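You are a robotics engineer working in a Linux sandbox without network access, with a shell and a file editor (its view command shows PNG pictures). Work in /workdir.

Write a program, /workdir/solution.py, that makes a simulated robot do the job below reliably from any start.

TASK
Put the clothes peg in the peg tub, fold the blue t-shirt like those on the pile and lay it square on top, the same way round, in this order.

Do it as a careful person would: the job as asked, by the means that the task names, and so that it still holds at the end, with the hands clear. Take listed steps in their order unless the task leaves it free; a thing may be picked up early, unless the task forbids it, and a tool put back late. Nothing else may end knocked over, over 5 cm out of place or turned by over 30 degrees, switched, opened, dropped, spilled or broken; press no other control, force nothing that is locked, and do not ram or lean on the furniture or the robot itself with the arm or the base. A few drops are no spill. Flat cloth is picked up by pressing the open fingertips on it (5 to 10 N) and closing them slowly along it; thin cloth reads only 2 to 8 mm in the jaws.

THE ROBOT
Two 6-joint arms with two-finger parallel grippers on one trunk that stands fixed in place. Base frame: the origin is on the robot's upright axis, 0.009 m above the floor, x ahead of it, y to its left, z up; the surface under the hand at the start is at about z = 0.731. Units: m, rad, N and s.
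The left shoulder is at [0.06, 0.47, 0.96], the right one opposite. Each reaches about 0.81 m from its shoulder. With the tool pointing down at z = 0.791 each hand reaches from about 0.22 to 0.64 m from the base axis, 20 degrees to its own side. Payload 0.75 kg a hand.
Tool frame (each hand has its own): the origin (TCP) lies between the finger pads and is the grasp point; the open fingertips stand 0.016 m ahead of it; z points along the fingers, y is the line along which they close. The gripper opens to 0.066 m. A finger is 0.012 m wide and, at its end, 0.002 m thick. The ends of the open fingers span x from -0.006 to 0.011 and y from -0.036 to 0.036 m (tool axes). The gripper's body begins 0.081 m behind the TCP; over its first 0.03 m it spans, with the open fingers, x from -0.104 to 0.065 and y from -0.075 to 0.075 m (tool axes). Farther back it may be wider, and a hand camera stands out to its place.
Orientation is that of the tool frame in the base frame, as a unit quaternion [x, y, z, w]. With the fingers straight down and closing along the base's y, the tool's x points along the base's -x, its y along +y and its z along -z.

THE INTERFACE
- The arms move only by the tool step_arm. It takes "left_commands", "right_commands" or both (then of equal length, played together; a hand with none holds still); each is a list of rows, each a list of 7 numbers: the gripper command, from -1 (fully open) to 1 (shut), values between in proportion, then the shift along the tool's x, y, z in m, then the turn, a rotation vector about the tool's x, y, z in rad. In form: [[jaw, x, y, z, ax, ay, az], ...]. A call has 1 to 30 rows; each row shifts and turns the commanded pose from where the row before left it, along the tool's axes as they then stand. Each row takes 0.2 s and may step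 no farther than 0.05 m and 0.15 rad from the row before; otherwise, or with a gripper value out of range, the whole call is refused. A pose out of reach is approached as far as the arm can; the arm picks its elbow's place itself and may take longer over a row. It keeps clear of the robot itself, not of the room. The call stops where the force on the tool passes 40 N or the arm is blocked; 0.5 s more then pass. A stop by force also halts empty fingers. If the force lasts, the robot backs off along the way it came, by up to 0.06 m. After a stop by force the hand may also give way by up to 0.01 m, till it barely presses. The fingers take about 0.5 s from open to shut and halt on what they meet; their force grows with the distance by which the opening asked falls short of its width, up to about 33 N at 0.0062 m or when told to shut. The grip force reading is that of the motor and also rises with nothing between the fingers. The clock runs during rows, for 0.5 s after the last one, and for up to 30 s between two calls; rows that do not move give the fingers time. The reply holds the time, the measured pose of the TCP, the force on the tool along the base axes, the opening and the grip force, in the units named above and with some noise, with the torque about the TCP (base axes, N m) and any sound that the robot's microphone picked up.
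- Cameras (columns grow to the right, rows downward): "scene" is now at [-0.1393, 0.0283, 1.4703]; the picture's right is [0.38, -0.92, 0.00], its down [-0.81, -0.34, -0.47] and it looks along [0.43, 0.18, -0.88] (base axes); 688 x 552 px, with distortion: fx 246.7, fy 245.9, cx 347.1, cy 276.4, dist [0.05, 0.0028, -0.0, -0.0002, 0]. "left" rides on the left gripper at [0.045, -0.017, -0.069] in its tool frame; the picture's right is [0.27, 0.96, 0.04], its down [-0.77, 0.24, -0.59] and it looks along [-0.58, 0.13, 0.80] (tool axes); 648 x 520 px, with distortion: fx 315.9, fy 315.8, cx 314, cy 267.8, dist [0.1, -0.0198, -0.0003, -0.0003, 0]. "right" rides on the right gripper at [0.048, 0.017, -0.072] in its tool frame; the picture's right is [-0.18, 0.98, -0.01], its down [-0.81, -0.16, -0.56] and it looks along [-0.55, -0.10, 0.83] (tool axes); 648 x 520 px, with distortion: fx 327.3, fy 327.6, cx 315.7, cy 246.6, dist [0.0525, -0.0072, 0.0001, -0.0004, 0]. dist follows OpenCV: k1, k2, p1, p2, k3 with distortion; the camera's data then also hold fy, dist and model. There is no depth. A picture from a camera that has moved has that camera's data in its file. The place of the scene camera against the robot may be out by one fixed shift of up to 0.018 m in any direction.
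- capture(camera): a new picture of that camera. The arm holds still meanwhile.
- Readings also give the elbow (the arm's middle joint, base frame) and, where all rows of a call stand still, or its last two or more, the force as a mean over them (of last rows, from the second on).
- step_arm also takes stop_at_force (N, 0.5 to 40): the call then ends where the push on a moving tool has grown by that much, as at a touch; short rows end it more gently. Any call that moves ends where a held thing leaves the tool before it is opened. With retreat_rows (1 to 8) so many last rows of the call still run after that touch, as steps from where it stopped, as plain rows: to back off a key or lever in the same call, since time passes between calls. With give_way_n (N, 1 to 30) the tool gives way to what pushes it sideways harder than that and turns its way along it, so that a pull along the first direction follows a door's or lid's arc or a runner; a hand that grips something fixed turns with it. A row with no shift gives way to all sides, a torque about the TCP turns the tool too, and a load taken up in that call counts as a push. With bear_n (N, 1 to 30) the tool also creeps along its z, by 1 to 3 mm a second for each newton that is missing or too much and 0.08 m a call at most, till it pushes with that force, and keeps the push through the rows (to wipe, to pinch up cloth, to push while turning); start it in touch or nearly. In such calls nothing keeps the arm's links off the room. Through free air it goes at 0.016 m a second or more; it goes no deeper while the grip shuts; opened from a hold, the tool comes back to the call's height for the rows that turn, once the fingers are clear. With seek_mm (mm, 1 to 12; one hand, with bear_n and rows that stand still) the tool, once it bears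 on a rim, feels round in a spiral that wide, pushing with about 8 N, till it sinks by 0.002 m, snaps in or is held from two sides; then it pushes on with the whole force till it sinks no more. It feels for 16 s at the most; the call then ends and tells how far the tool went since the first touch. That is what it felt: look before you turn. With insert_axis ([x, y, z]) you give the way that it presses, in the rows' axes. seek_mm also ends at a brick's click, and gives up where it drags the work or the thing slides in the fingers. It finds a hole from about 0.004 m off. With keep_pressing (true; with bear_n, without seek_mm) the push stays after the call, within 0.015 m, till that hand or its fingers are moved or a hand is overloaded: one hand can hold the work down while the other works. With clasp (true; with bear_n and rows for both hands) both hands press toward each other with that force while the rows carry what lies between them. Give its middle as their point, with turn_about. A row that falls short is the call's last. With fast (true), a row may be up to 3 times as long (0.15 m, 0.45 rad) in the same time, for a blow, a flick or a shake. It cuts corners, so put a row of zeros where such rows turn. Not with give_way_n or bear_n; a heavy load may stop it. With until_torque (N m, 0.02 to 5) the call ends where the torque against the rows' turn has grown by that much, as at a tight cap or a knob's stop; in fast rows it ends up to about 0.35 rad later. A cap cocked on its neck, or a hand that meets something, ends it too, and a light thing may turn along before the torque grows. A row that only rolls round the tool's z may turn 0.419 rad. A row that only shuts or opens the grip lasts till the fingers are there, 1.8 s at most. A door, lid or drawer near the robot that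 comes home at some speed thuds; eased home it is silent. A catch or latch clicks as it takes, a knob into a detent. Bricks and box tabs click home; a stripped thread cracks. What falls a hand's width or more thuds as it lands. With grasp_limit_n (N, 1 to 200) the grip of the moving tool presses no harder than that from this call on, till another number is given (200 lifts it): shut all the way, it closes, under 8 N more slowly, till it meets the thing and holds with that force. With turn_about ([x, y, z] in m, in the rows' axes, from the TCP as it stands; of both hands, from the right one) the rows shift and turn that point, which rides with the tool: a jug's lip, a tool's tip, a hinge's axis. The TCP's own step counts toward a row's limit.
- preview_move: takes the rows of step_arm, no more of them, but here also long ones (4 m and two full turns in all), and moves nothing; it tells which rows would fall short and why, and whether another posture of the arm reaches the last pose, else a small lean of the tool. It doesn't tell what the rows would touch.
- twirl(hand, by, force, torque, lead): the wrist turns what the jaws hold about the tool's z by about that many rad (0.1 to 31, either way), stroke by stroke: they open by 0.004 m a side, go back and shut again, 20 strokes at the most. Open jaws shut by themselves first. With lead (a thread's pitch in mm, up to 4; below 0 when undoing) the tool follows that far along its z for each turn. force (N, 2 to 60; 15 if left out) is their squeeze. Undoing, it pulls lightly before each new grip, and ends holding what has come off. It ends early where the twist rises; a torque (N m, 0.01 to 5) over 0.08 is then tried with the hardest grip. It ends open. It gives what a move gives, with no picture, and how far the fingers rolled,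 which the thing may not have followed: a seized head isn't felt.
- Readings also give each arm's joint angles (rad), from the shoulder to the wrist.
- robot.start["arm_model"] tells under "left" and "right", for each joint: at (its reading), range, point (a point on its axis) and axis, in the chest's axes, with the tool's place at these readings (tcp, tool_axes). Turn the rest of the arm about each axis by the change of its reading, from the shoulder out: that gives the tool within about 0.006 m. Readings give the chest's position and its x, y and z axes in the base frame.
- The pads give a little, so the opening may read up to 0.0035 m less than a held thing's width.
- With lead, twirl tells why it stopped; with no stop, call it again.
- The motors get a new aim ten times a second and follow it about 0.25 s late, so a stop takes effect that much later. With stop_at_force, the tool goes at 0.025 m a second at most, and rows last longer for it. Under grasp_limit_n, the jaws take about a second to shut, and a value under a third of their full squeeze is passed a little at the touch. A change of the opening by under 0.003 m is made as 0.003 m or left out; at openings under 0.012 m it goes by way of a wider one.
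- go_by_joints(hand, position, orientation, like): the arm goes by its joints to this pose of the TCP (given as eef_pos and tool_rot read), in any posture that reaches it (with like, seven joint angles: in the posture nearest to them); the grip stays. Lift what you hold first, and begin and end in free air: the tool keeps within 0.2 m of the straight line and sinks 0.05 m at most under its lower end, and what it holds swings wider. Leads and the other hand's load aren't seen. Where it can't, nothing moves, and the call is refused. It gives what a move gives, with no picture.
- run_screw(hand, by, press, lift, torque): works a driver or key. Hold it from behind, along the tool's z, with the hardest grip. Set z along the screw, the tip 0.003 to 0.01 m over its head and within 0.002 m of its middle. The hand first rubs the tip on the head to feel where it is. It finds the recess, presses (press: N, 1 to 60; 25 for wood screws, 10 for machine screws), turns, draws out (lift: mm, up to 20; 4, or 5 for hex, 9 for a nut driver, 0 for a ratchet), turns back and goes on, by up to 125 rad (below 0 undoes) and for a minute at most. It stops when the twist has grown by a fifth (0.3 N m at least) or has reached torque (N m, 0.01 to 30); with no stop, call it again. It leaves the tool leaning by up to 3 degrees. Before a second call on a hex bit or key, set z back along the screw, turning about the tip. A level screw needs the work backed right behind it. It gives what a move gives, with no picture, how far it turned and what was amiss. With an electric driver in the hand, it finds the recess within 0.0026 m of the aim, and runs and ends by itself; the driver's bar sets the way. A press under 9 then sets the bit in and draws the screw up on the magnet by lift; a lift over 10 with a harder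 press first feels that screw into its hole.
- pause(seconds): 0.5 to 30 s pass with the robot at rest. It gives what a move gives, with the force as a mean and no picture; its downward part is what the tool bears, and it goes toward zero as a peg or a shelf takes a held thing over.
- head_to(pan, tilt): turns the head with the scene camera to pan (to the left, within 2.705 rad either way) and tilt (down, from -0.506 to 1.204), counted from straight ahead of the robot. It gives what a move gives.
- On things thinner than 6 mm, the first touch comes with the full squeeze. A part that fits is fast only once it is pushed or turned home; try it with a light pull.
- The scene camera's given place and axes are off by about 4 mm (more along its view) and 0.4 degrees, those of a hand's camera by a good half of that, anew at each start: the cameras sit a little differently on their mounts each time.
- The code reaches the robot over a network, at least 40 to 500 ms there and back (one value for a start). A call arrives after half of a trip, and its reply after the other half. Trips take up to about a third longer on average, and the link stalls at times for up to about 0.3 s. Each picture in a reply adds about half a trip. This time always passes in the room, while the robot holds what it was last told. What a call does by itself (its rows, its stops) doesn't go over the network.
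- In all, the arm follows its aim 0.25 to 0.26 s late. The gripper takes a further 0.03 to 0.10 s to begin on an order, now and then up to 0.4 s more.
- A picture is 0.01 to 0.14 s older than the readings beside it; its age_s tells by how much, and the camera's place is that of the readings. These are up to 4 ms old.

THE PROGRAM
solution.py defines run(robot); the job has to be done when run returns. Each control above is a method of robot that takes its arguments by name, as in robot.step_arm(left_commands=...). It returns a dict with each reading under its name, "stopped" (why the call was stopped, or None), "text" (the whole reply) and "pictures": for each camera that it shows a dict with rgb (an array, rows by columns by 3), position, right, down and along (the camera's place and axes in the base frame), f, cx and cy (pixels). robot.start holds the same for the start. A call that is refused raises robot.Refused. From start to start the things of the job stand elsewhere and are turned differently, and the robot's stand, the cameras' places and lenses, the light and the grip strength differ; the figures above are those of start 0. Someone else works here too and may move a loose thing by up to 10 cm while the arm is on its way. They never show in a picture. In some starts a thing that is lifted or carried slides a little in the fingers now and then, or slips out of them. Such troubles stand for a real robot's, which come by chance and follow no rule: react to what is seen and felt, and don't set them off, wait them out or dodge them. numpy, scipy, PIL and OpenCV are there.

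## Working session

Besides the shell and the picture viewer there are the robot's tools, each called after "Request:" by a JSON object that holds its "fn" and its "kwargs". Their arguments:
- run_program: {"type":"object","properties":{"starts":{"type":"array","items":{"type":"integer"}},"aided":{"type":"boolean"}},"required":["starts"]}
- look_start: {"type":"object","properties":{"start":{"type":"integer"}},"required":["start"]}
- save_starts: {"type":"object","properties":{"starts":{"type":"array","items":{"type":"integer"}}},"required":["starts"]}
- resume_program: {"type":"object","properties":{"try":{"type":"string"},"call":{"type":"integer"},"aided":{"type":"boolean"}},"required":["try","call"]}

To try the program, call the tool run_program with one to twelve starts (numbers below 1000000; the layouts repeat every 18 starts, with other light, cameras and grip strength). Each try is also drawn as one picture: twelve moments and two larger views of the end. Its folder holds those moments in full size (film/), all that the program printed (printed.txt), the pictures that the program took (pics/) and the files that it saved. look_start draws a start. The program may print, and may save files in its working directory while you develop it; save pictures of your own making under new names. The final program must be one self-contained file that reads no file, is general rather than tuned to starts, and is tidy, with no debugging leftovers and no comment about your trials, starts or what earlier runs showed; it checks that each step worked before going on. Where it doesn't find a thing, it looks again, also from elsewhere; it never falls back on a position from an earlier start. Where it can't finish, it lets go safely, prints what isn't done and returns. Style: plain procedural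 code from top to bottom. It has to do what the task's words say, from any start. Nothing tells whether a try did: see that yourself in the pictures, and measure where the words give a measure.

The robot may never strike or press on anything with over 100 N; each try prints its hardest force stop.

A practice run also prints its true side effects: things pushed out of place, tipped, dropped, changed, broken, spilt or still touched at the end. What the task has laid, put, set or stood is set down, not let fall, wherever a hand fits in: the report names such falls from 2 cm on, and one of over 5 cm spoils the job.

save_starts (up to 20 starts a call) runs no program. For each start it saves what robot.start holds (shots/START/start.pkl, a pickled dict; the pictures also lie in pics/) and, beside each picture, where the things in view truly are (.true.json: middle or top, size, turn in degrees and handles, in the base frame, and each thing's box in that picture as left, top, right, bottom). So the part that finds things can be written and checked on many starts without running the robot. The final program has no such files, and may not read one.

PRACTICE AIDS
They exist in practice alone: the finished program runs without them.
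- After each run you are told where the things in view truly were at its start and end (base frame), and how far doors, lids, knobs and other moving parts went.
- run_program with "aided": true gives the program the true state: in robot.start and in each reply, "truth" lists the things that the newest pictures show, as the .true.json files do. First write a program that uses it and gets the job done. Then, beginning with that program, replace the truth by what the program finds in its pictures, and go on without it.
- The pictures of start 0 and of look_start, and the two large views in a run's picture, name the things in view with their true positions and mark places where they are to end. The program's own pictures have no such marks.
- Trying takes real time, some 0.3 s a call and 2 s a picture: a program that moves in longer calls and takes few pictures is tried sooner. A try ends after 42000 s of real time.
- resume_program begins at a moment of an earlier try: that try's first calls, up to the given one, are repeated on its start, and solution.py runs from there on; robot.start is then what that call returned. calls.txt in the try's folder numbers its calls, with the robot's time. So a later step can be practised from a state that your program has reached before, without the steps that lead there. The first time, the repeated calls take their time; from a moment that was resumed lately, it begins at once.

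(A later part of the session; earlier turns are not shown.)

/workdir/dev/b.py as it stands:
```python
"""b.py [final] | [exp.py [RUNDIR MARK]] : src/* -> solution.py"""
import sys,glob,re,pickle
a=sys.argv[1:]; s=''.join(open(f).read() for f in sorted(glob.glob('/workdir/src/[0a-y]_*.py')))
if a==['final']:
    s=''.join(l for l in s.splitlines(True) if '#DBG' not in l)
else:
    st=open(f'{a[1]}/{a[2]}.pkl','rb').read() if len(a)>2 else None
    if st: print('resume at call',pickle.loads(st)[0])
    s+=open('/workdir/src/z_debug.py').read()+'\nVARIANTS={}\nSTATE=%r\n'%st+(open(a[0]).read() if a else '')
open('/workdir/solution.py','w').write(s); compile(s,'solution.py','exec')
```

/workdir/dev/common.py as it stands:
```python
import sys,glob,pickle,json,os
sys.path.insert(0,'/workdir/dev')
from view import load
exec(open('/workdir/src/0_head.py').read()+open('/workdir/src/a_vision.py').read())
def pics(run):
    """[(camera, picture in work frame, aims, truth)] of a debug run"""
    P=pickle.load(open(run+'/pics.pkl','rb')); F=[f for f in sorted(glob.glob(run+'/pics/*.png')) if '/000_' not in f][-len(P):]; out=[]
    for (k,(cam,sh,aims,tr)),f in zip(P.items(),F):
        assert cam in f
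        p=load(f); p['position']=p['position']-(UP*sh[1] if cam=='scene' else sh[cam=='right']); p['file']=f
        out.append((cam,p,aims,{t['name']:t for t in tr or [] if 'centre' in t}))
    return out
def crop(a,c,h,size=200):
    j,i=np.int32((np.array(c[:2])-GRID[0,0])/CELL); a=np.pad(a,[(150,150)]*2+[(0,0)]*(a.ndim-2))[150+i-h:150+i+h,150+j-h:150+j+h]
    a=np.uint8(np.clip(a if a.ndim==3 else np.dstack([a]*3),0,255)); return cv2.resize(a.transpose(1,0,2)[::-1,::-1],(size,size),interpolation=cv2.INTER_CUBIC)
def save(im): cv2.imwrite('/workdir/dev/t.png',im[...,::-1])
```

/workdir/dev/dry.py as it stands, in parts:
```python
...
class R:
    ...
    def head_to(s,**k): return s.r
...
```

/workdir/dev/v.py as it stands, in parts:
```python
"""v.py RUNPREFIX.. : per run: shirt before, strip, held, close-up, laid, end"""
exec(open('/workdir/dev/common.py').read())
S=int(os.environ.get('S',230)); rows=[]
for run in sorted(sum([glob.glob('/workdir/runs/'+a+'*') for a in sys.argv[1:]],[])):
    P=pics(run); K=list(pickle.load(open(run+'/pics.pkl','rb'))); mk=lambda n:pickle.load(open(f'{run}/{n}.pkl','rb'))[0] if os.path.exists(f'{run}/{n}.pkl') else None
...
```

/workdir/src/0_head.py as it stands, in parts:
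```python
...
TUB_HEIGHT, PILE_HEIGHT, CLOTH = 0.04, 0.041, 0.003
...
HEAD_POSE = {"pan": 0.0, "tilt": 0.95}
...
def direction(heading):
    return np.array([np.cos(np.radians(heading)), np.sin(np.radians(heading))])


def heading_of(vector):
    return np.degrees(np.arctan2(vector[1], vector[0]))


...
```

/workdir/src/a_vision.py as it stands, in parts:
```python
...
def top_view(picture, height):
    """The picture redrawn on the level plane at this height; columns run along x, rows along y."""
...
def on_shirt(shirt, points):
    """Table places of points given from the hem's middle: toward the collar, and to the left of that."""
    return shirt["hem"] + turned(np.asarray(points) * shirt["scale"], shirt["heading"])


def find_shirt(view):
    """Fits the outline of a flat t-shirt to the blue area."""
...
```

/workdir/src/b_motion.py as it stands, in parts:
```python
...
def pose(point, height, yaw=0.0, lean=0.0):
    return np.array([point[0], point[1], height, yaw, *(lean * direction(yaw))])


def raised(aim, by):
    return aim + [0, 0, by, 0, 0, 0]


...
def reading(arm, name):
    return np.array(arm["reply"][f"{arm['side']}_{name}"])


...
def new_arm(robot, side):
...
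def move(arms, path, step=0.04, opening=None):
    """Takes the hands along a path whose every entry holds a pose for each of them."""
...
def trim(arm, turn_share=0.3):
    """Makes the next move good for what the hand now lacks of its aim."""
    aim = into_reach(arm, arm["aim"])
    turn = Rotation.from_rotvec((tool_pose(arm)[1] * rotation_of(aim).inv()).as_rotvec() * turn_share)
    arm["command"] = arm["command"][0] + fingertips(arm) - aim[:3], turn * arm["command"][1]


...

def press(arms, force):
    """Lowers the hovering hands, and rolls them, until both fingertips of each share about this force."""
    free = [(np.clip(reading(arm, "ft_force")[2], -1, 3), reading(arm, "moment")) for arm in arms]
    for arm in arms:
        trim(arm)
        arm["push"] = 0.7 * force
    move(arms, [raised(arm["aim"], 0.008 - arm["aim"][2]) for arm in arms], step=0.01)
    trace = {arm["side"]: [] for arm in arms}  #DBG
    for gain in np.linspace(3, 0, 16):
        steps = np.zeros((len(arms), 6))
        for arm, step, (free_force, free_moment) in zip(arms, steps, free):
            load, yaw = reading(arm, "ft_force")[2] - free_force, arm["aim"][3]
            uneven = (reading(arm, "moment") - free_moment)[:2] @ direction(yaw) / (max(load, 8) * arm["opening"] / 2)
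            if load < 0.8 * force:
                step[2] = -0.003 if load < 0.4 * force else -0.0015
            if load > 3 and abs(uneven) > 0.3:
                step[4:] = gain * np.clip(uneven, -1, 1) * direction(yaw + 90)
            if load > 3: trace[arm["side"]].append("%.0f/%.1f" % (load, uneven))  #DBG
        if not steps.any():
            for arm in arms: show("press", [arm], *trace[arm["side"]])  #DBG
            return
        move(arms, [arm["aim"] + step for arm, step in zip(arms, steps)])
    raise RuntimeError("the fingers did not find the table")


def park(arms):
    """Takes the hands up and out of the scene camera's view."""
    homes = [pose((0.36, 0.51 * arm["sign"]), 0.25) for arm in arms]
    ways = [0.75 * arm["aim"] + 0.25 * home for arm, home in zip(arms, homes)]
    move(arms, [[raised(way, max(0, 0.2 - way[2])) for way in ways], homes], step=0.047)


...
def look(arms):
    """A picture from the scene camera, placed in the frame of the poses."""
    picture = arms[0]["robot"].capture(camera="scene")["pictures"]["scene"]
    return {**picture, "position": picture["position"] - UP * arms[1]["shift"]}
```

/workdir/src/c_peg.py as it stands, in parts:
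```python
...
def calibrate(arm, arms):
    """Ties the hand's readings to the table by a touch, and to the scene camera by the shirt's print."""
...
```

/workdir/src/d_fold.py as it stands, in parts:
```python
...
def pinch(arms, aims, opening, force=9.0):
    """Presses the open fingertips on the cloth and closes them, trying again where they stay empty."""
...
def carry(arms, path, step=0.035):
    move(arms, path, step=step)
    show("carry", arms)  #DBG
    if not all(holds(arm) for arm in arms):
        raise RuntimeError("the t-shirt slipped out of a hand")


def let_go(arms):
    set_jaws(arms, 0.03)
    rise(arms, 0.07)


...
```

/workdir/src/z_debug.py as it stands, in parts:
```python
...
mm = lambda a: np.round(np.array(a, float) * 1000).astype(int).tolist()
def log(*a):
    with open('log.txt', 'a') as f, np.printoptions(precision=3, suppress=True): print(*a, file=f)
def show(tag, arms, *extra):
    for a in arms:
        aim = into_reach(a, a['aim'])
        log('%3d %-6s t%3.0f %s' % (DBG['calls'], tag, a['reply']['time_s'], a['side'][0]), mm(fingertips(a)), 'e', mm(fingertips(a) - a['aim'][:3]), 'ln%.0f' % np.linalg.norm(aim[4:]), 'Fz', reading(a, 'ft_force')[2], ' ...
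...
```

```bash
cd /workdir && cp -r src src_planB
python3 - <<'E'
s=open('src/b_motion.py').read()
i,j=s.index('def press('),s.index('def park(')
s=s[:i]+'''def press(arms, force):
    """Lowers the hovering hands, and rolls them, until both fingertips of each share about this force."""
    for arm in arms:
        free_force, free_moment = np.clip(reading(arm, "ft_force")[2], -1, 3), reading(arm, "moment")
        trim(arm)
        arm["push"], yaw, gain, roll = 0.7 * force, arm["aim"][3], 1.2, 0
        move([arm], raised(arm["aim"], 0.008 - arm["aim"][2]), step=0.01)
        trace = []  #DBG
        for _ in range(16):
            load = reading(arm, "ft_force")[2] - free_force
            uneven = (reading(arm, "moment") - free_moment)[:2] @ direction(yaw) / (max(load, 8) * arm["opening"] / 2)
            gain *= 0.5 if roll * uneven < 0 else 1
            roll = gain * np.sign(uneven) if load > 3 and abs(uneven) > 0.45 else 0
            sink = 0.003 if load < 0.4 * force else 0.0015 if load < 0.8 * force else 0
            if load > 3: trace.append("%.0f/%.1f" % (load, uneven))  #DBG
            if not roll and not sink:
                break
            move([arm], arm["aim"] + [0, 0, -sink, 0, *(roll * direction(yaw + 90))])
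        show("press", [arm], *trace)  #DBG
        if load < 0.4 * force:
            raise RuntimeError("the fingers did not find the table")


'''+s[j:]
open('src/b_motion.py','w').write(s)
E
cat > dev/planN.py <<'E'
FOLD, B_ACROSS, DRAG, LINE, A_ALONG, B_IN, OPEN2, REV = 0.215, 0.14, 0.03, 0.098, 0.40, 0.03, 0.06, 0.14
def line(middle, half, height, turn, lean):
    return [pose(middle + half * direction(turn), height, turn), pose(middle - half * direction(turn), height, turn, lean)]
def tr(arms, tag):
    look(arms); t = DBG['truth']['blue t-shirt']; log('TRUE', tag, mm(np.array(t['corners'])[:, :2]), 'neck', mm(t['neck']), 'own', mm(t['own_corners']), 'top', mm(t['top_z'] - arms[1]['shift'][2])); return t
def real_run(robot):
    arms = [new_arm(robot, "left"), new_arm(robot, "right")]
    robot.head_to(**HEAD_POSE); park(arms)
    for arm in arms[::-1]:
        calibrate(arm, arms); park([arm])
    shirt = find_shirt(top_view(look(arms), CLOTH))
    bias = on_shirt(shirt, (0, 0)) - np.mean(DBG['truth']['blue t-shirt']['own_corners'][:2], 0)[:2]
    bias = np.clip(bias, (-.015, -.006), (0, .006))
    m, turn = on_shirt(shirt, (FOLD, 0)), shirt['heading'] - 90
    move(arms, line(m, B_ACROSS + .05, 0.17, turn, 0))
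    pinch(arms, line(m, B_ACROSS, 0, turn, 0), 0.045)
    half = B_ACROSS + 0.002; e = np.array([0.44, -0.04])
    carry(arms, [line(m, half, 0.27, turn, 0), line(e + [0, .12], half, 0.28, 30, 0), line(e + [0, .21 + DRAG], half, 0.27, 0, 0)])
    tr(arms, 'hang1')
    carry(arms, [line(e + [0, b], half, h, 0, 0) for b, h in ((.21 + DRAG, .23), (.17 + DRAG, .19), (.14, .175), (.08, .13), (.03, .07), (0, .02))], 0.025)
    let_go(arms); park(arms)
    t = tr(arms, 'half')
    x = t['neck'][0] + bias[0]
    a, b = np.array([x - LINE, e[1] - .012 + A_ALONG - FOLD - .005]), np.array([e[0] - LINE, e[1] - .012 + B_IN])
    a[1] = t['neck'][1] + bias[1] - (0.435 - A_ALONG)
    m, half, turn = (a + b) / 2, np.linalg.norm(a - b) / 2, heading_of(a - b)
    log('op2', a, b)
    move(arms, line(m, half + .07, 0.17, turn, 22))
    pinch(arms, line(m, half, 0, turn, 22), OPEN2, 11)
    half += 0.002; e = np.array([0.36, 0.06])
    carry(arms, [line(m, half, 0.05, turn, 22), line(m + [.03, 0], half, 0.25, turn, 25), line(np.array([.4, .06]), half, 0.39, 70, 30), line(e, half, 0.39, 30, 35), line(e, half, 0.38, 0, 35)])
    tr(arms, 'hang2')
    P = ((0.02, 0.33), (0.17, REV + .01), (0.2, REV), (0.11, REV - .015), (0.04, 0.07), (0, 0.025))
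    carry(arms, [line(e - [0, b], half, h, 0, 30) for b, h in P[:3]], 0.025)
    tr(arms, 'rev')
    carry(arms, [line(e - [0, b], half, h, 0, 25) for b, h in P[3:]], 0.025)
    let_go(arms); park(arms)
    tr(arms, 'done')
VARIANTS = {218: {}, 222: dict(B_ACROSS=.15, DRAG=.06), 223: dict(B_ACROSS=.12), 228: dict(A_ALONG=.39, FOLD=.22, B_IN=.025), 216: dict(OPEN2=.05), 217: dict(REV=.13), 219: dict(B_ACROSS=.15), 221: dict(OPEN2=.066, FOLD=.22)}
E
python3 dev/b.py dev/planN.py; python3 - <<'E'
import json,glob
for k in range(18):
    f=glob.glob(f'/workdir/shots/{k}/pics/*scene*.true.json')+glob.glob(f'/workdir/shots/{k}/*scene*.true.json')
    T=json.load(open(f[0])); T=T if isinstance(T,list) else T.get('things',T)
    g=lambda n:[(t['centre'][:2],t.get('yaw')) for t in T if t['name']==n and 'centre' in t][:1]
    o=sorted([(t['centre'][1],t['centre'][0],t['name'][:7]) for t in T if 'centre' in t and t['centre'][1]>.2 and 'tub' not in t['name']])[:1]
    print(k,g('peg tub'),g('folded yellow t-shirt'),o)
E
```

```text
0 [([0.525, 0.372], -113.0)] [([0.413, -0.313], -79.0)] [(0.473, 0.29, 'oil bot')]
1 [([0.457, 0.377], -50.0)] [([0.395, -0.312], -77.0)] [(0.422, 0.283, 'oil bot')]
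2 [([0.541, 0.366], -102.0)] [([0.37, -0.349], -97.0)] [(0.43, 0.246, 'shaker ')]
3 [([0.563, 0.371], -56.0)] [([0.405, -0.332], -72.0)] [(0.437, 0.339, 'oil bot')]
4 [([0.566, 0.3], -87.0)] [([0.379, -0.334], -100.0)] [(0.414, 0.25, 'shaker ')]
5 [([0.654, 0.258], -93.0)] [([0.377, -0.36], -98.0)] [(0.387, 0.472, 'vinegar')]
6 [([0.588, 0.268], -111.0)] [([0.366, -0.365], -94.0)] [(0.378, 0.507, 'vinegar')]
7 [([0.492, 0.349], -72.0)] [([0.49, -0.296], -76.0)] [(0.474, 0.293, 'oil bot')]
8 [([0.546, 0.357], -119.0)] [([0.329, -0.361], -86.0)] [(0.422, 0.353, 'oil bot')]
9 [([0.397, 0.353], -85.0)] [([0.429, -0.324], -92.0)] [(0.467, 0.438, 'vinegar')]
10 [([0.57, 0.335], -81.0)] [([0.45, -0.346], -89.0)] [(0.419, 0.34, 'oil bot')]
11 [([0.514, 0.291], -111.0)] [([0.383, -0.418], -74.0)] [(0.344, 0.366, 'oil bot')]
12 [([0.472, 0.372], -57.0)] [([0.421, -0.323], -84.0)] [(0.46, 0.323, 'oil bot')]
13 [([0.456, 0.372], -84.0)] [([0.339, -0.333], -94.0)] [(0.449, 0.356, 'oil bot')]
14 [([0.555, 0.27], -105.0)] [([0.315, -0.41], -106.0)] [(0.331, 0.366, 'oil bot')]
15 [] [([0.344, -0.365], -91.0)] [(0.395, 0.345, 'oil bot')]
16 [([0.534, 0.378], -54.0)] [([0.451, -0.335], -85.0)] [(0.399, 0.33, 'oil bot')]
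17 [([0.531, 0.345], -101.0)] [([0.441, -0.367], -84.0)] [(0.393, 0.244, 'shaker ')]
```

Request:
{"fn": "run_program", "kwargs": {"starts": [218,222,223,228,216,217,219,221], "aided": true}}

```text
start 218: the program ran to its end; ended at 110 s after 67 calls; force stops 0; side effects: none; picture: runs/023_start218/film.png
truly, at the start (base frame, m): clothes peg middle [0.546, -0.133, 0.743], turned 3.0 degrees; peg tub top [0.541, 0.366, 0.739], turned -102.0 degrees; blue t-shirt middle [0.438, 0.065, 0.737], its own corners (two of the hem, then the upper outer ends) [[0.673, -0.096, 0.737], [0.666, 0.236, 0.737], [0.318, 0.315, 0.738], [0.328, -0.189, 0.738]], the middle of its top edge [0.235, 0.061, 0.737], 100% lying open; folded yellow t-shirt middle [0.37, -0.349, 0.766], turned -97.0 degrees; folded white t-shirt middle [0.368, -0.352, 0.745], turned -100.0 degrees; oil bottle middle [0.385, 0.476, 0.79], turned -104.0 degrees; peg tub middle [0.541, 0.366, 0.754], turned -102.0 degrees; shaker cap middle [0.246, 0.43, 0.745], turned -131.0 degrees; vinegar bottle middle [0.465, 0.481, 0.79], turned -73.0 degrees
truly, at the end (base frame, m): clothes peg middle [0.546, -0.133, 0.743], turned 3.0 degrees; blue t-shirt middle [0.348, 0.002, 0.749], its own corners (two of the hem, then the upper outer ends) [[0.457, 0.049, 0.736], [0.458, -0.025, 0.736], [0.356, 0.022, 0.736], [0.353, -0.013, 0.748]], the middle of its top edge [0.451, -0.016, 0.746], 26% lying open; folded yellow t-shirt middle [0.37, -0.349, 0.766], turned -97.0 degrees; folded white t-shirt middle [0.368, -0.352, 0.745], turned -100.0 degrees

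start 222: the program ran to its end; ended at 131 s after 78 calls; force stops 0; side effects: none; picture: runs/023_start222/film.png
truly, at the start (base frame, m): clothes peg middle [0.554, -0.206, 0.743], turned 8.0 degrees; peg tub top [0.588, 0.268, 0.738], turned -111.0 degrees; blue t-shirt middle [0.446, 0.02, 0.736], its own corners (two of the hem, then the upper outer ends) [[0.664, -0.163, 0.736], [0.689, 0.169, 0.736], [0.351, 0.281, 0.737], [0.312, -0.222, 0.737]], the middle of its top edge [0.243, 0.036, 0.736], 100% lying open; folded yellow t-shirt middle [0.366, -0.365, 0.765], turned -94.0 degrees; folded white t-shirt middle [0.364, -0.362, 0.744], turned -97.0 degrees; oil bottle middle [0.404, 0.397, 0.788], turned -90.0 degrees; shaker cap middle [0.282, 0.401, 0.744], turned -75.0 degrees; vinegar bottle middle [0.507, 0.378, 0.788], turned -96.0 degrees; peg tub middle [0.588, 0.268, 0.754], turned -111.0 degrees
truly, at the end (base frame, m): clothes peg middle [0.554, -0.206, 0.743], turned 8.0 degrees; blue t-shirt middle [0.356, 0.008, 0.748], its own corners (two of the hem, then the upper outer ends) [[0.464, 0.076, 0.736], [0.451, 0.007, 0.735], [0.394, 0.051, 0.735], [0.366, -0.026, 0.745]], the middle of its top edge [0.462, -0.007, 0.744], 25% lying open; folded yellow t-shirt middle [0.366, -0.365, 0.765], turned -94.0 degrees; folded white t-shirt middle [0.364, -0.362, 0.744], turned -97.0 degrees

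start 223: the program ran to its end; ended at 114 s after 67 calls; force stops 0; side effects: none; picture: runs/023_start223/film.png
truly, at the start (base frame, m): clothes peg middle [0.531, -0.106, 0.747], turned -3.0 degrees; peg tub top [0.492, 0.349, 0.743], turned -72.0 degrees; blue t-shirt middle [0.413, 0.095, 0.741], its own corners (two of the hem, then the upper outer ends) [[0.656, -0.054, 0.74], [0.632, 0.278, 0.741], [0.28, 0.339, 0.742], [0.317, -0.165, 0.742]], the middle of its top edge [0.211, 0.081, 0.74], 100% lying open; peg tub middle [0.492, 0.349, 0.758], turned -72.0 degrees; vinegar bottle middle [0.393, 0.504, 0.795], turned -79.0 degrees; oil bottle middle [0.293, 0.474, 0.795], turned -75.0 degrees; red cap middle [0.494, 0.567, 0.75], turned -41.0 degrees; shaker cap middle [0.236, 0.525, 0.749], turned -75.0 degrees; folded yellow t-shirt middle [0.49, -0.296, 0.77], turned -76.0 degrees; folded white t-shirt middle [0.489, -0.287, 0.749], turned -79.0 degrees; cruet stand middle [0.33, 0.63, 0.814], turned -76.0 degrees; green cap middle [0.445, 0.658, 0.75], turned -74.0 degrees
truly, at the end (base frame, m): clothes peg middle [0.531, -0.106, 0.747], turned -3.0 degrees; blue t-shirt middle [0.347, -0.003, 0.754], its own corners (two of the hem, then the upper outer ends) [[0.453, 0.034, 0.74], [0.439, -0.017, 0.74], [0.364, 0.032, 0.74], [0.374, -0.04, 0.76]], the middle of its top edge [0.458, -0.017, 0.753], 26% lying open; folded yellow t-shirt middle [0.49, -0.296, 0.77], turned -76.0 degrees; folded white t-shirt middle [0.489, -0.287, 0.749], turned -79.0 degrees

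start 228: the program ran to its end; ended at 108 s after 62 calls; force stops 0; side effects: none; picture: runs/023_start228/film.png
truly, at the start (base frame, m): clothes peg middle [0.462, -0.138, 0.746], turned 12.0 degrees; peg tub top [0.472, 0.372, 0.742], turned -57.0 degrees; blue t-shirt middle [0.41, 0.064, 0.74], its own corners (two of the hem, then the upper outer ends) [[0.65, -0.091, 0.74], [0.634, 0.242, 0.74], [0.284, 0.311, 0.741], [0.308, -0.193, 0.741]], the middle of its top edge [0.208, 0.055, 0.74], 100% lying open; oil bottle middle [0.323, 0.46, 0.788], turned -103.0 degrees; peg tub middle [0.472, 0.372, 0.759], turned -57.0 degrees; vinegar bottle middle [0.427, 0.47, 0.788], turned -69.0 degrees; shaker cap middle [0.185, 0.445, 0.747], turned -62.0 degrees; folded yellow t-shirt middle [0.421, -0.323, 0.769], turned -84.0 degrees; folded white t-shirt middle [0.421, -0.318, 0.748], turned -87.0 degrees
truly, at the end (base frame, m): clothes peg middle [0.462, -0.141, 0.746], turned 8.0 degrees; blue t-shirt middle [0.373, -0.005, 0.754], its own corners (two of the hem, then the upper outer ends) [[0.467, 0.028, 0.739], [0.482, -0.024, 0.74], [0.414, 0.026, 0.739], [0.374, -0.038, 0.76]], the middle of its top edge [0.483, -0.004, 0.752], 26% lying open; folded yellow t-shirt middle [0.421, -0.323, 0.769], turned -84.0 degrees; folded white t-shirt middle [0.421, -0.318, 0.748], turned -87.0 degrees

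start 216: the program ran to its end; ended at 113 s after 64 calls; force stops 0; side effects: none; picture: runs/023_start216/film.png
truly, at the start (base frame, m): clothes peg middle [0.473, -0.148, 0.739], turned -20.0 degrees; peg tub top [0.525, 0.372, 0.735], turned -113.0 degrees; blue t-shirt middle [0.422, 0.097, 0.734], its own corners (two of the hem, then the upper outer ends) [[0.66, -0.057, 0.733], [0.641, 0.274, 0.733], [0.289, 0.337, 0.733], [0.39, -0.059, 0.757]], the middle of its top edge [0.221, 0.079, 0.733], 100% lying open; folded yellow t-shirt middle [0.413, -0.313, 0.762], turned -79.0 degrees; folded white t-shirt middle [0.412, -0.306, 0.741], turned -82.0 degrees; oil bottle middle [0.29, 0.473, 0.787], turned -74.0 degrees; peg tub middle [0.525, 0.372, 0.752], turned -113.0 degrees; vinegar bottle middle [0.403, 0.491, 0.787], turned -99.0 degrees; shaker cap middle [0.199, 0.459, 0.741], turned -94.0 degrees
truly, at the end (base frame, m): clothes peg middle [0.473, -0.148, 0.739], turned -20.0 degrees; blue t-shirt middle [0.365, 0.004, 0.748], its own corners (two of the hem, then the upper outer ends) [[0.464, 0.048, 0.733], [0.474, 0.003, 0.733], [0.401, 0.021, 0.732], [0.36, -0.025, 0.758]], the middle of its top edge [0.47, -0.001, 0.743], 26% lying open; folded yellow t-shirt middle [0.413, -0.313, 0.762], turned -79.0 degrees; folded white t-shirt middle [0.412, -0.306, 0.741], turned -82.0 degrees

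start 217: the program ran to its end; ended at 113 s after 73 calls; force stops 0; side effects: none; picture: runs/023_start217/film.png
truly, at the start (base frame, m): clothes peg middle [0.644, -0.111, 0.742], turned 12.0 degrees; peg tub top [0.457, 0.377, 0.737], turned -50.0 degrees; blue t-shirt middle [0.414, 0.082, 0.736], its own corners (two of the hem, then the upper outer ends) [[0.658, -0.051, 0.735], [0.618, 0.278, 0.735], [0.378, 0.163, 0.748], [0.321, -0.174, 0.735]], the middle of its top edge [0.213, 0.07, 0.735], 95% lying open; peg tub middle [0.457, 0.377, 0.752], turned -50.0 degrees; vinegar bottle middle [0.372, 0.475, 0.786], turned -89.0 degrees; folded yellow t-shirt middle [0.395, -0.312, 0.764], turned -77.0 degrees; oil bottle middle [0.283, 0.422, 0.786], turned -77.0 degrees; folded white t-shirt middle [0.394, -0.304, 0.743], turned -79.0 degrees; red cap middle [0.425, 0.536, 0.744], turned -118.0 degrees; green cap middle [0.441, 0.643, 0.744], turned -104.0 degrees; cruet stand middle [0.3, 0.626, 0.804], turned -84.0 degrees
truly, at the end (base frame, m): clothes peg middle [0.644, -0.111, 0.742], turned 12.0 degrees; blue t-shirt middle [0.368, -0.009, 0.747], its own corners (two of the hem, then the upper outer ends) [[0.451, 0.045, 0.735], [0.492, -0.04, 0.735], [0.404, -0.005, 0.734], [0.344, 0.015, 0.734]], the middle of its top edge [0.472, -0.02, 0.745], 29% lying open; folded yellow t-shirt middle [0.395, -0.312, 0.764], turned -77.0 degrees; folded white t-shirt middle [0.394, -0.304, 0.743], turned -79.0 degrees

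start 219: the program ran to its end; ended at 105 s after 67 calls; force stops 0; side effects: none; picture: runs/023_start219/film.png
truly, at the start (base frame, m): clothes peg middle [0.485, -0.141, 0.743], turned -14.0 degrees; peg tub top [0.563, 0.371, 0.739], turned -56.0 degrees; blue t-shirt middle [0.428, 0.076, 0.739], its own corners (two of the hem, then the upper outer ends) [[0.664, -0.081, 0.737], [0.643, 0.25, 0.737], [0.29, 0.312, 0.737], [0.368, -0.065, 0.763]], the middle of its top edge [0.224, 0.053, 0.737], 94% lying open; oil bottle middle [0.339, 0.437, 0.786], turned -117.0 degrees; vinegar bottle middle [0.426, 0.437, 0.786], turned -137.0 degrees; peg tub middle [0.563, 0.371, 0.755], turned -56.0 degrees; shaker cap middle [0.233, 0.454, 0.744], turned -75.0 degrees; folded yellow t-shirt middle [0.405, -0.332, 0.766], turned -72.0 degrees; shaker cap middle [0.237, 0.525, 0.744], turned -95.0 degrees; folded white t-shirt middle [0.403, -0.323, 0.745], turned -75.0 degrees
truly, at the end (base frame, m): clothes peg middle [0.485, -0.141, 0.743], turned -14.0 degrees; blue t-shirt middle [0.348, 0.006, 0.75], its own corners (two of the hem, then the upper outer ends) [[0.452, 0.041, 0.737], [0.433, 0.005, 0.736], [0.375, 0.04, 0.736], [0.377, -0.03, 0.752]], the middle of its top edge [0.458, -0.011, 0.737], 26% lying open; folded yellow t-shirt middle [0.405, -0.332, 0.766], turned -72.0 degrees; folded white t-shirt middle [0.403, -0.323, 0.745], turned -75.0 degrees

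start 221: the program ran to its end; ended at 125 s after 70 calls; force stops 0; side effects: none; picture: runs/023_start221/film.png
truly, at the start (base frame, m): clothes peg middle [0.441, -0.191, 0.742], turned -42.0 degrees; peg tub top [0.654, 0.258, 0.737], turned -93.0 degrees; blue t-shirt middle [0.434, 0.04, 0.737], its own corners (two of the hem, then the upper outer ends) [[0.646, -0.152, 0.735], [0.675, 0.18, 0.736], [0.337, 0.294, 0.736], [0.269, -0.148, 0.735]], the middle of its top edge [0.285, 0.085, 0.745], 95% lying open; vinegar bottle middle [0.472, 0.387, 0.786], turned -61.0 degrees; oil bottle middle [0.375, 0.422, 0.786], turned -102.0 degrees; shaker cap middle [0.262, 0.411, 0.743], turned -105.0 degrees; folded yellow t-shirt middle [0.377, -0.36, 0.765], turned -99.0 degrees; peg tub middle [0.654, 0.258, 0.752], turned -93.0 degrees; folded white t-shirt middle [0.375, -0.361, 0.744], turned -101.0 degrees; shaker cap middle [0.267, 0.51, 0.743], turned -81.0 degrees; red cap middle [0.557, 0.5, 0.744], turned -35.0 degrees
truly, at the end (base frame, m): clothes peg middle [0.441, -0.191, 0.742], turned -42.0 degrees; blue t-shirt middle [0.371, -0.005, 0.748], its own corners (two of the hem, then the upper outer ends) [[0.46, 0.031, 0.735], [0.486, -0.032, 0.738], [0.427, 0.011, 0.735], [0.363, -0.027, 0.758]], the middle of its top edge [0.474, -0.016, 0.746], 26% lying open; folded yellow t-shirt middle [0.377, -0.36, 0.765], turned -99.0 degrees; folded white t-shirt middle [0.375, -0.361, 0.744], turned -101.0 degrees
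```

```bash
cd /workdir && cat > dev/vn.py <<'E'
exec(open('/workdir/dev/common.py').read())
S=int(os.environ.get('S',240)); rows=[]
for run in sorted(glob.glob('/workdir/runs/'+sys.argv[1]+'*')):
    P=[p for p in pics(run) if p[0]=='scene' and p[1]['along'][2]<-.3]
    r=np.hstack([crop(top_view(P[-7][1],.003),[.43,.06],150,S),crop(top_view(P[-5][1],.006),[.43,.06],140,S),crop(top_view(P[-2][1],.015),[.35,0],80,S)])
    cv2.putText(r,run[-3:],(4,16),0,.55,(255,255,255),2); rows.append(r)
save(np.hstack([np.vstack(rows[:4]),np.vstack(rows[4:])]))
E
python3 dev/vn.py 023; for d in runs/023*; do echo $d $(grep -E "raise|carry" $d/log.txt | sed 's/.* w //' | tr '\n' ' ') $(grep -c '    !' $d/log.txt); grep "TRUE done" $d/log.txt | sed 's/own.*top/top/'; done; grep -h '    !' runs/023*/log.txt | cut -c1-150 | head -5
```

```text
runs/023_start216 3.4 3.1 3.4 3.0 3.4 3.0 6.8 7.2 6.6 6.5 6.6 6.4 6.6 6.4 0
TRUE done [[474, -96], [461, 95], [262, 85], [269, -51]] neck [470, -1, 743] top 49
runs/023_start217 3.5 3.5 3.1 3.5 3.1 3.5 6.2 7.0 6.2 6.6 6.2 6.6 5.5 6.6 3
TRUE done [[473, -118], [482, 32], [270, 97], [271, -83]] neck [472, -20, 745] top 39
runs/023_start218 4.2 3.5 3.8 3.5 3.8 3.2 6.6 7.3 6.6 7.3 6.6 7.3 6.6 7.3 0
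TRUE done [[456, -99], [456, 91], [263, 86], [246, -67]] neck [451, -16, 746] top 46
runs/023_start219 3.8 3.8 3.5 3.5 3.5 3.5 7.3 7.3 7.3 7.0 7.3 7.0 7.3 7.0 0
TRUE done [[456, -92], [445, 92], [260, 90], [247, -44]] neck [458, -11, 737] top 50
runs/023_start221 3.3 3.6 3.2 3.6 3.2 3.6 6.0 6.7 6.0 6.5 6.0 6.5 6.0 6.5 0
TRUE done [[264, -54], [478, -113], [458, 86], [264, 74]] neck [474, -16, 746] top 40
runs/023_start222 3.1 2.7 2.7 2.7 2.7 2.7 6.6 7.0 6.2 6.6 6.2 6.6 6.2 6.6 0
TRUE done [[461, -94], [464, 84], [271, 91], [247, -55]] neck [462, -7, 744] top 43
runs/023_start223 3.4 3.4 3.4 3.4 3.4 3.4 7.2 6.8 7.2 6.5 7.2 6.5 6.8 6.5 0
TRUE done [[449, -107], [447, 81], [255, 75], [248, -61]] neck [458, -17, 753] top 50
runs/023_start228 3.4 3.4 3.4 3.2 3.4 3.2 6.5 6.1 6.5 5.9 6.5 5.9 6.5 5.9 0
TRUE done [[274, -57], [480, -104], [469, 87], [267, 80]] neck [483, -4, 752] top 53
    ! 51 left hand short: row 3 (row 3: the arm would meet the other arm; short by 0.004 m and 0.0 rad)
    ! 59 left hand short: row 1 (row 1: the arm would meet the other arm; short by 0.014 m and 0.017 rad)
    ! 59 right hand short: row 1 (row 1: the arm would meet the other arm; short by 0.01 m and 0.017 rad)
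```

View /workdir/dev/t.png

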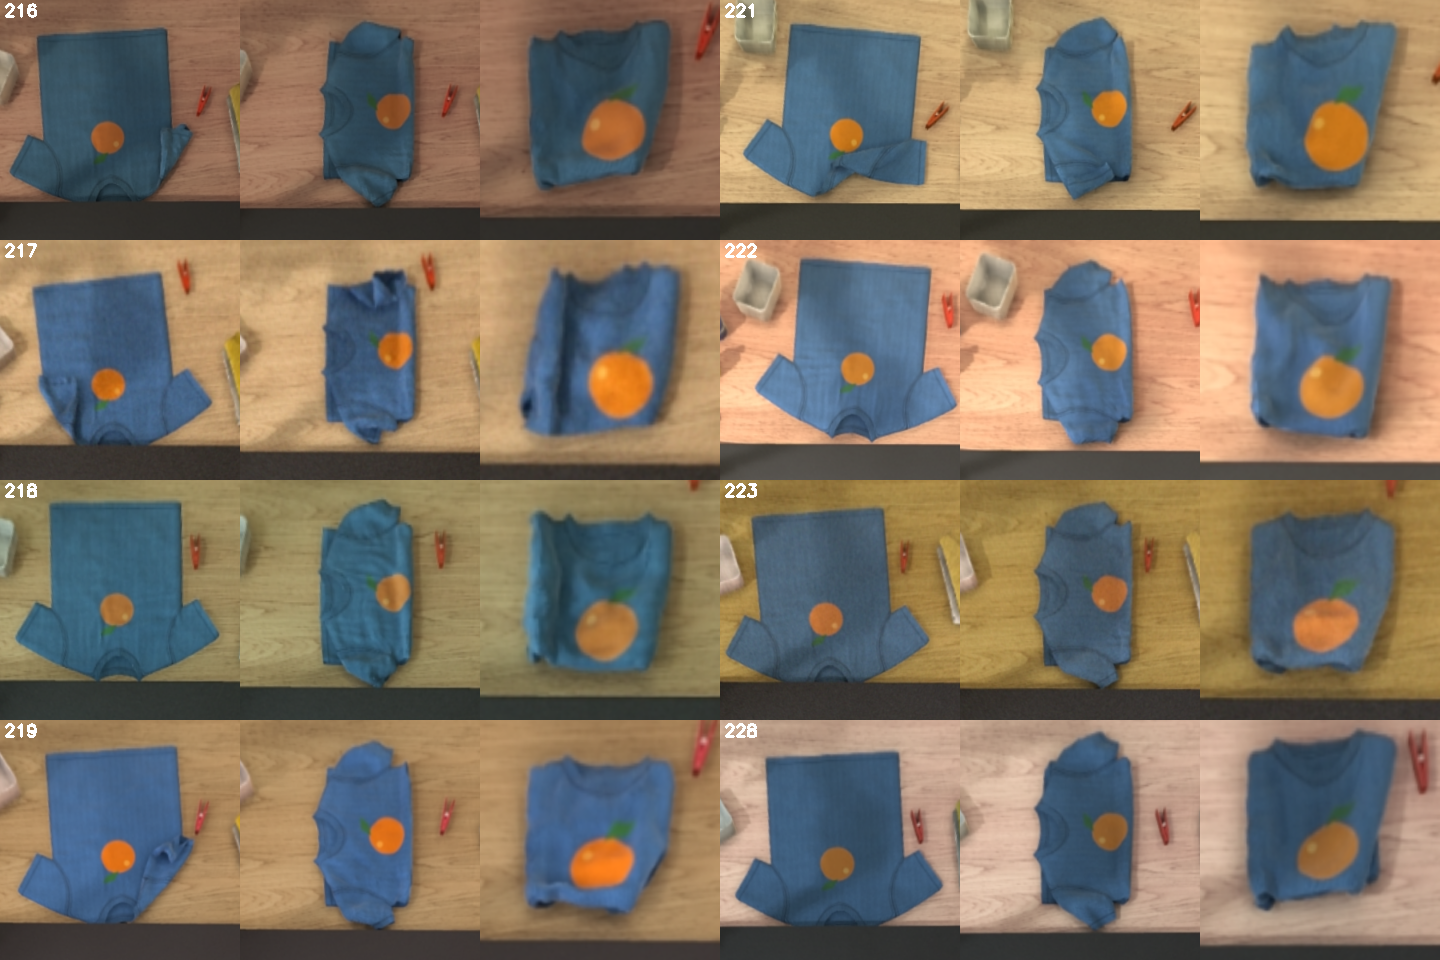

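```bash
cd /workdir && cat > /tmp/t.py <<'E'
exec(open('/workdir/dev/common.py').read())
rows=[]
for k in (222,228):
    run=f'/workdir/runs/023_start{k}'
    P=[p for p in pics(run) if p[0]=='scene' and p[1]['along'][2]<-.3]
    r=[cv2.resize(P[i][1]['rgb'][200:440,230:490],(390,360),interpolation=cv2.INTER_CUBIC) for i in (-4,-3,-2)]
    rows.append(np.hstack(r))
save(np.vstack(rows))
E
python3 /tmp/t.py; grep -E "TRUE (hang2|rev|half)|op2" runs/023_start22[28]/log.txt | cut -d: -f2; ls runs/023_start222/film; python3 -c "
from PIL import Image; print(Image.open('/workdir/runs/023_start222/film/00_0s.png').size, Image.open('/workdir/runs/023_start222/film.png').size)"
```

```text
TRUE half [[237, -6], [649, 4], [594, 151], [296, 155]] neck [436, 159, 739] own [[296, 155, 736], [588, 138, 737], [623, 56, 735], [267, 62, 735]] top 26
op2 [0.332 0.118] [ 0.342 -0.022]
TRUE hang2 [[278, 36], [478, 71], [466, 89], [270, 91]] neck [456, 72, 1043] own [[466, 89, 1102], [442, 90, 860], [387, 64, 787], [362, 83, 1001]] top 403
TRUE rev [[260, -138], [497, -124], [383, 59], [271, -33]] neck [472, -125, 813] own [[475, -110, 865], [455, -3, 746], [393, 48, 735], [380, -110, 762]] top 168
TRUE half [[651, -34], [613, 125], [286, 146], [247, -27]] neck [452, 149, 746] own [[286, 146, 740], [610, 123, 739], [637, 26, 739], [253, 28, 739]] top 31
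op2 [0.353 0.108] [ 0.342 -0.027]
TRUE hang2 [[269, 42], [507, 58], [489, 88], [274, 76]] neck [483, 61, 1065] own [[469, 74, 1081], [490, 82, 892], [428, 46, 805], [376, 88, 1005]] top 415
TRUE rev [[273, -161], [510, -139], [413, 24], [290, -81]] neck [484, -136, 829] own [[470, -124, 842], [484, -28, 748], [413, 24, 746], [382, -117, 763]] top 173
00_0s.png
01_19s.png
02_25s.png
03_41s.png
04_48s.png
05_69s.png
06_76s.png
07_88s.png
08_104s.png
09_117s.png
10_127s.png
11_131s.png
(640, 400) (1280, 1000)
```

View /workdir/dev/t.png

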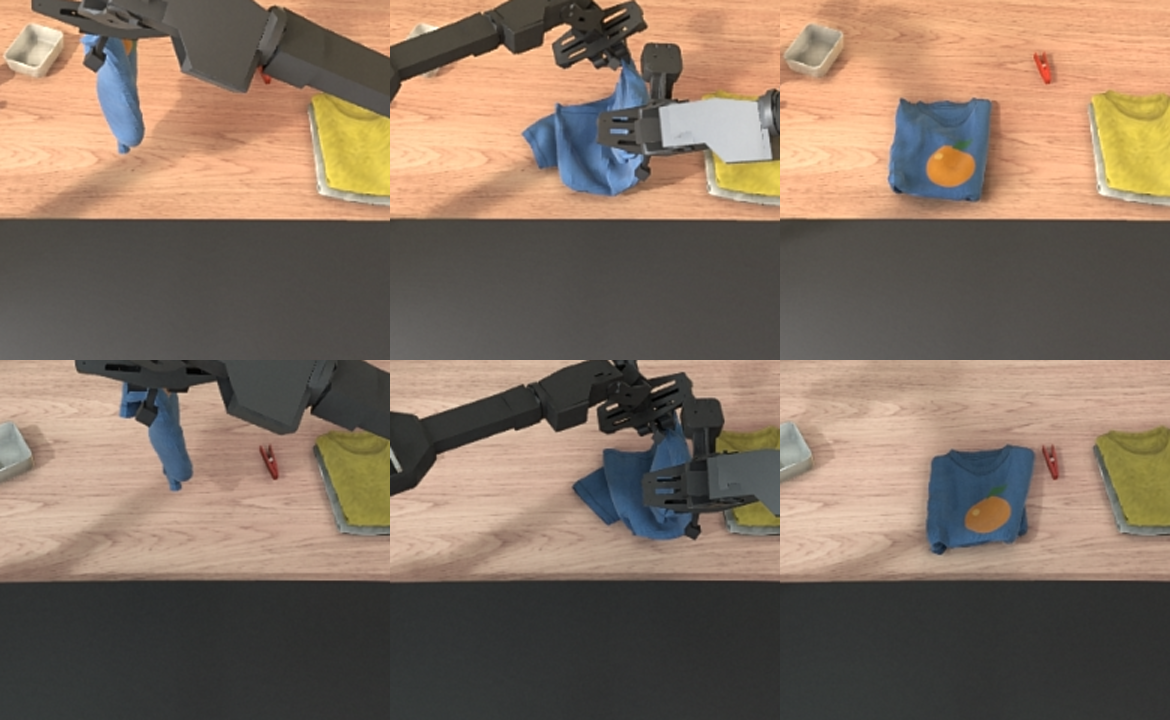

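```bash
cd /workdir && python3 - <<'E'
from PIL import Image
im=Image.open('runs/023_start228/film.png'); im.crop((0,600,1280,1000)).save('dev/t.png')
E
```

```text
(no output)
```

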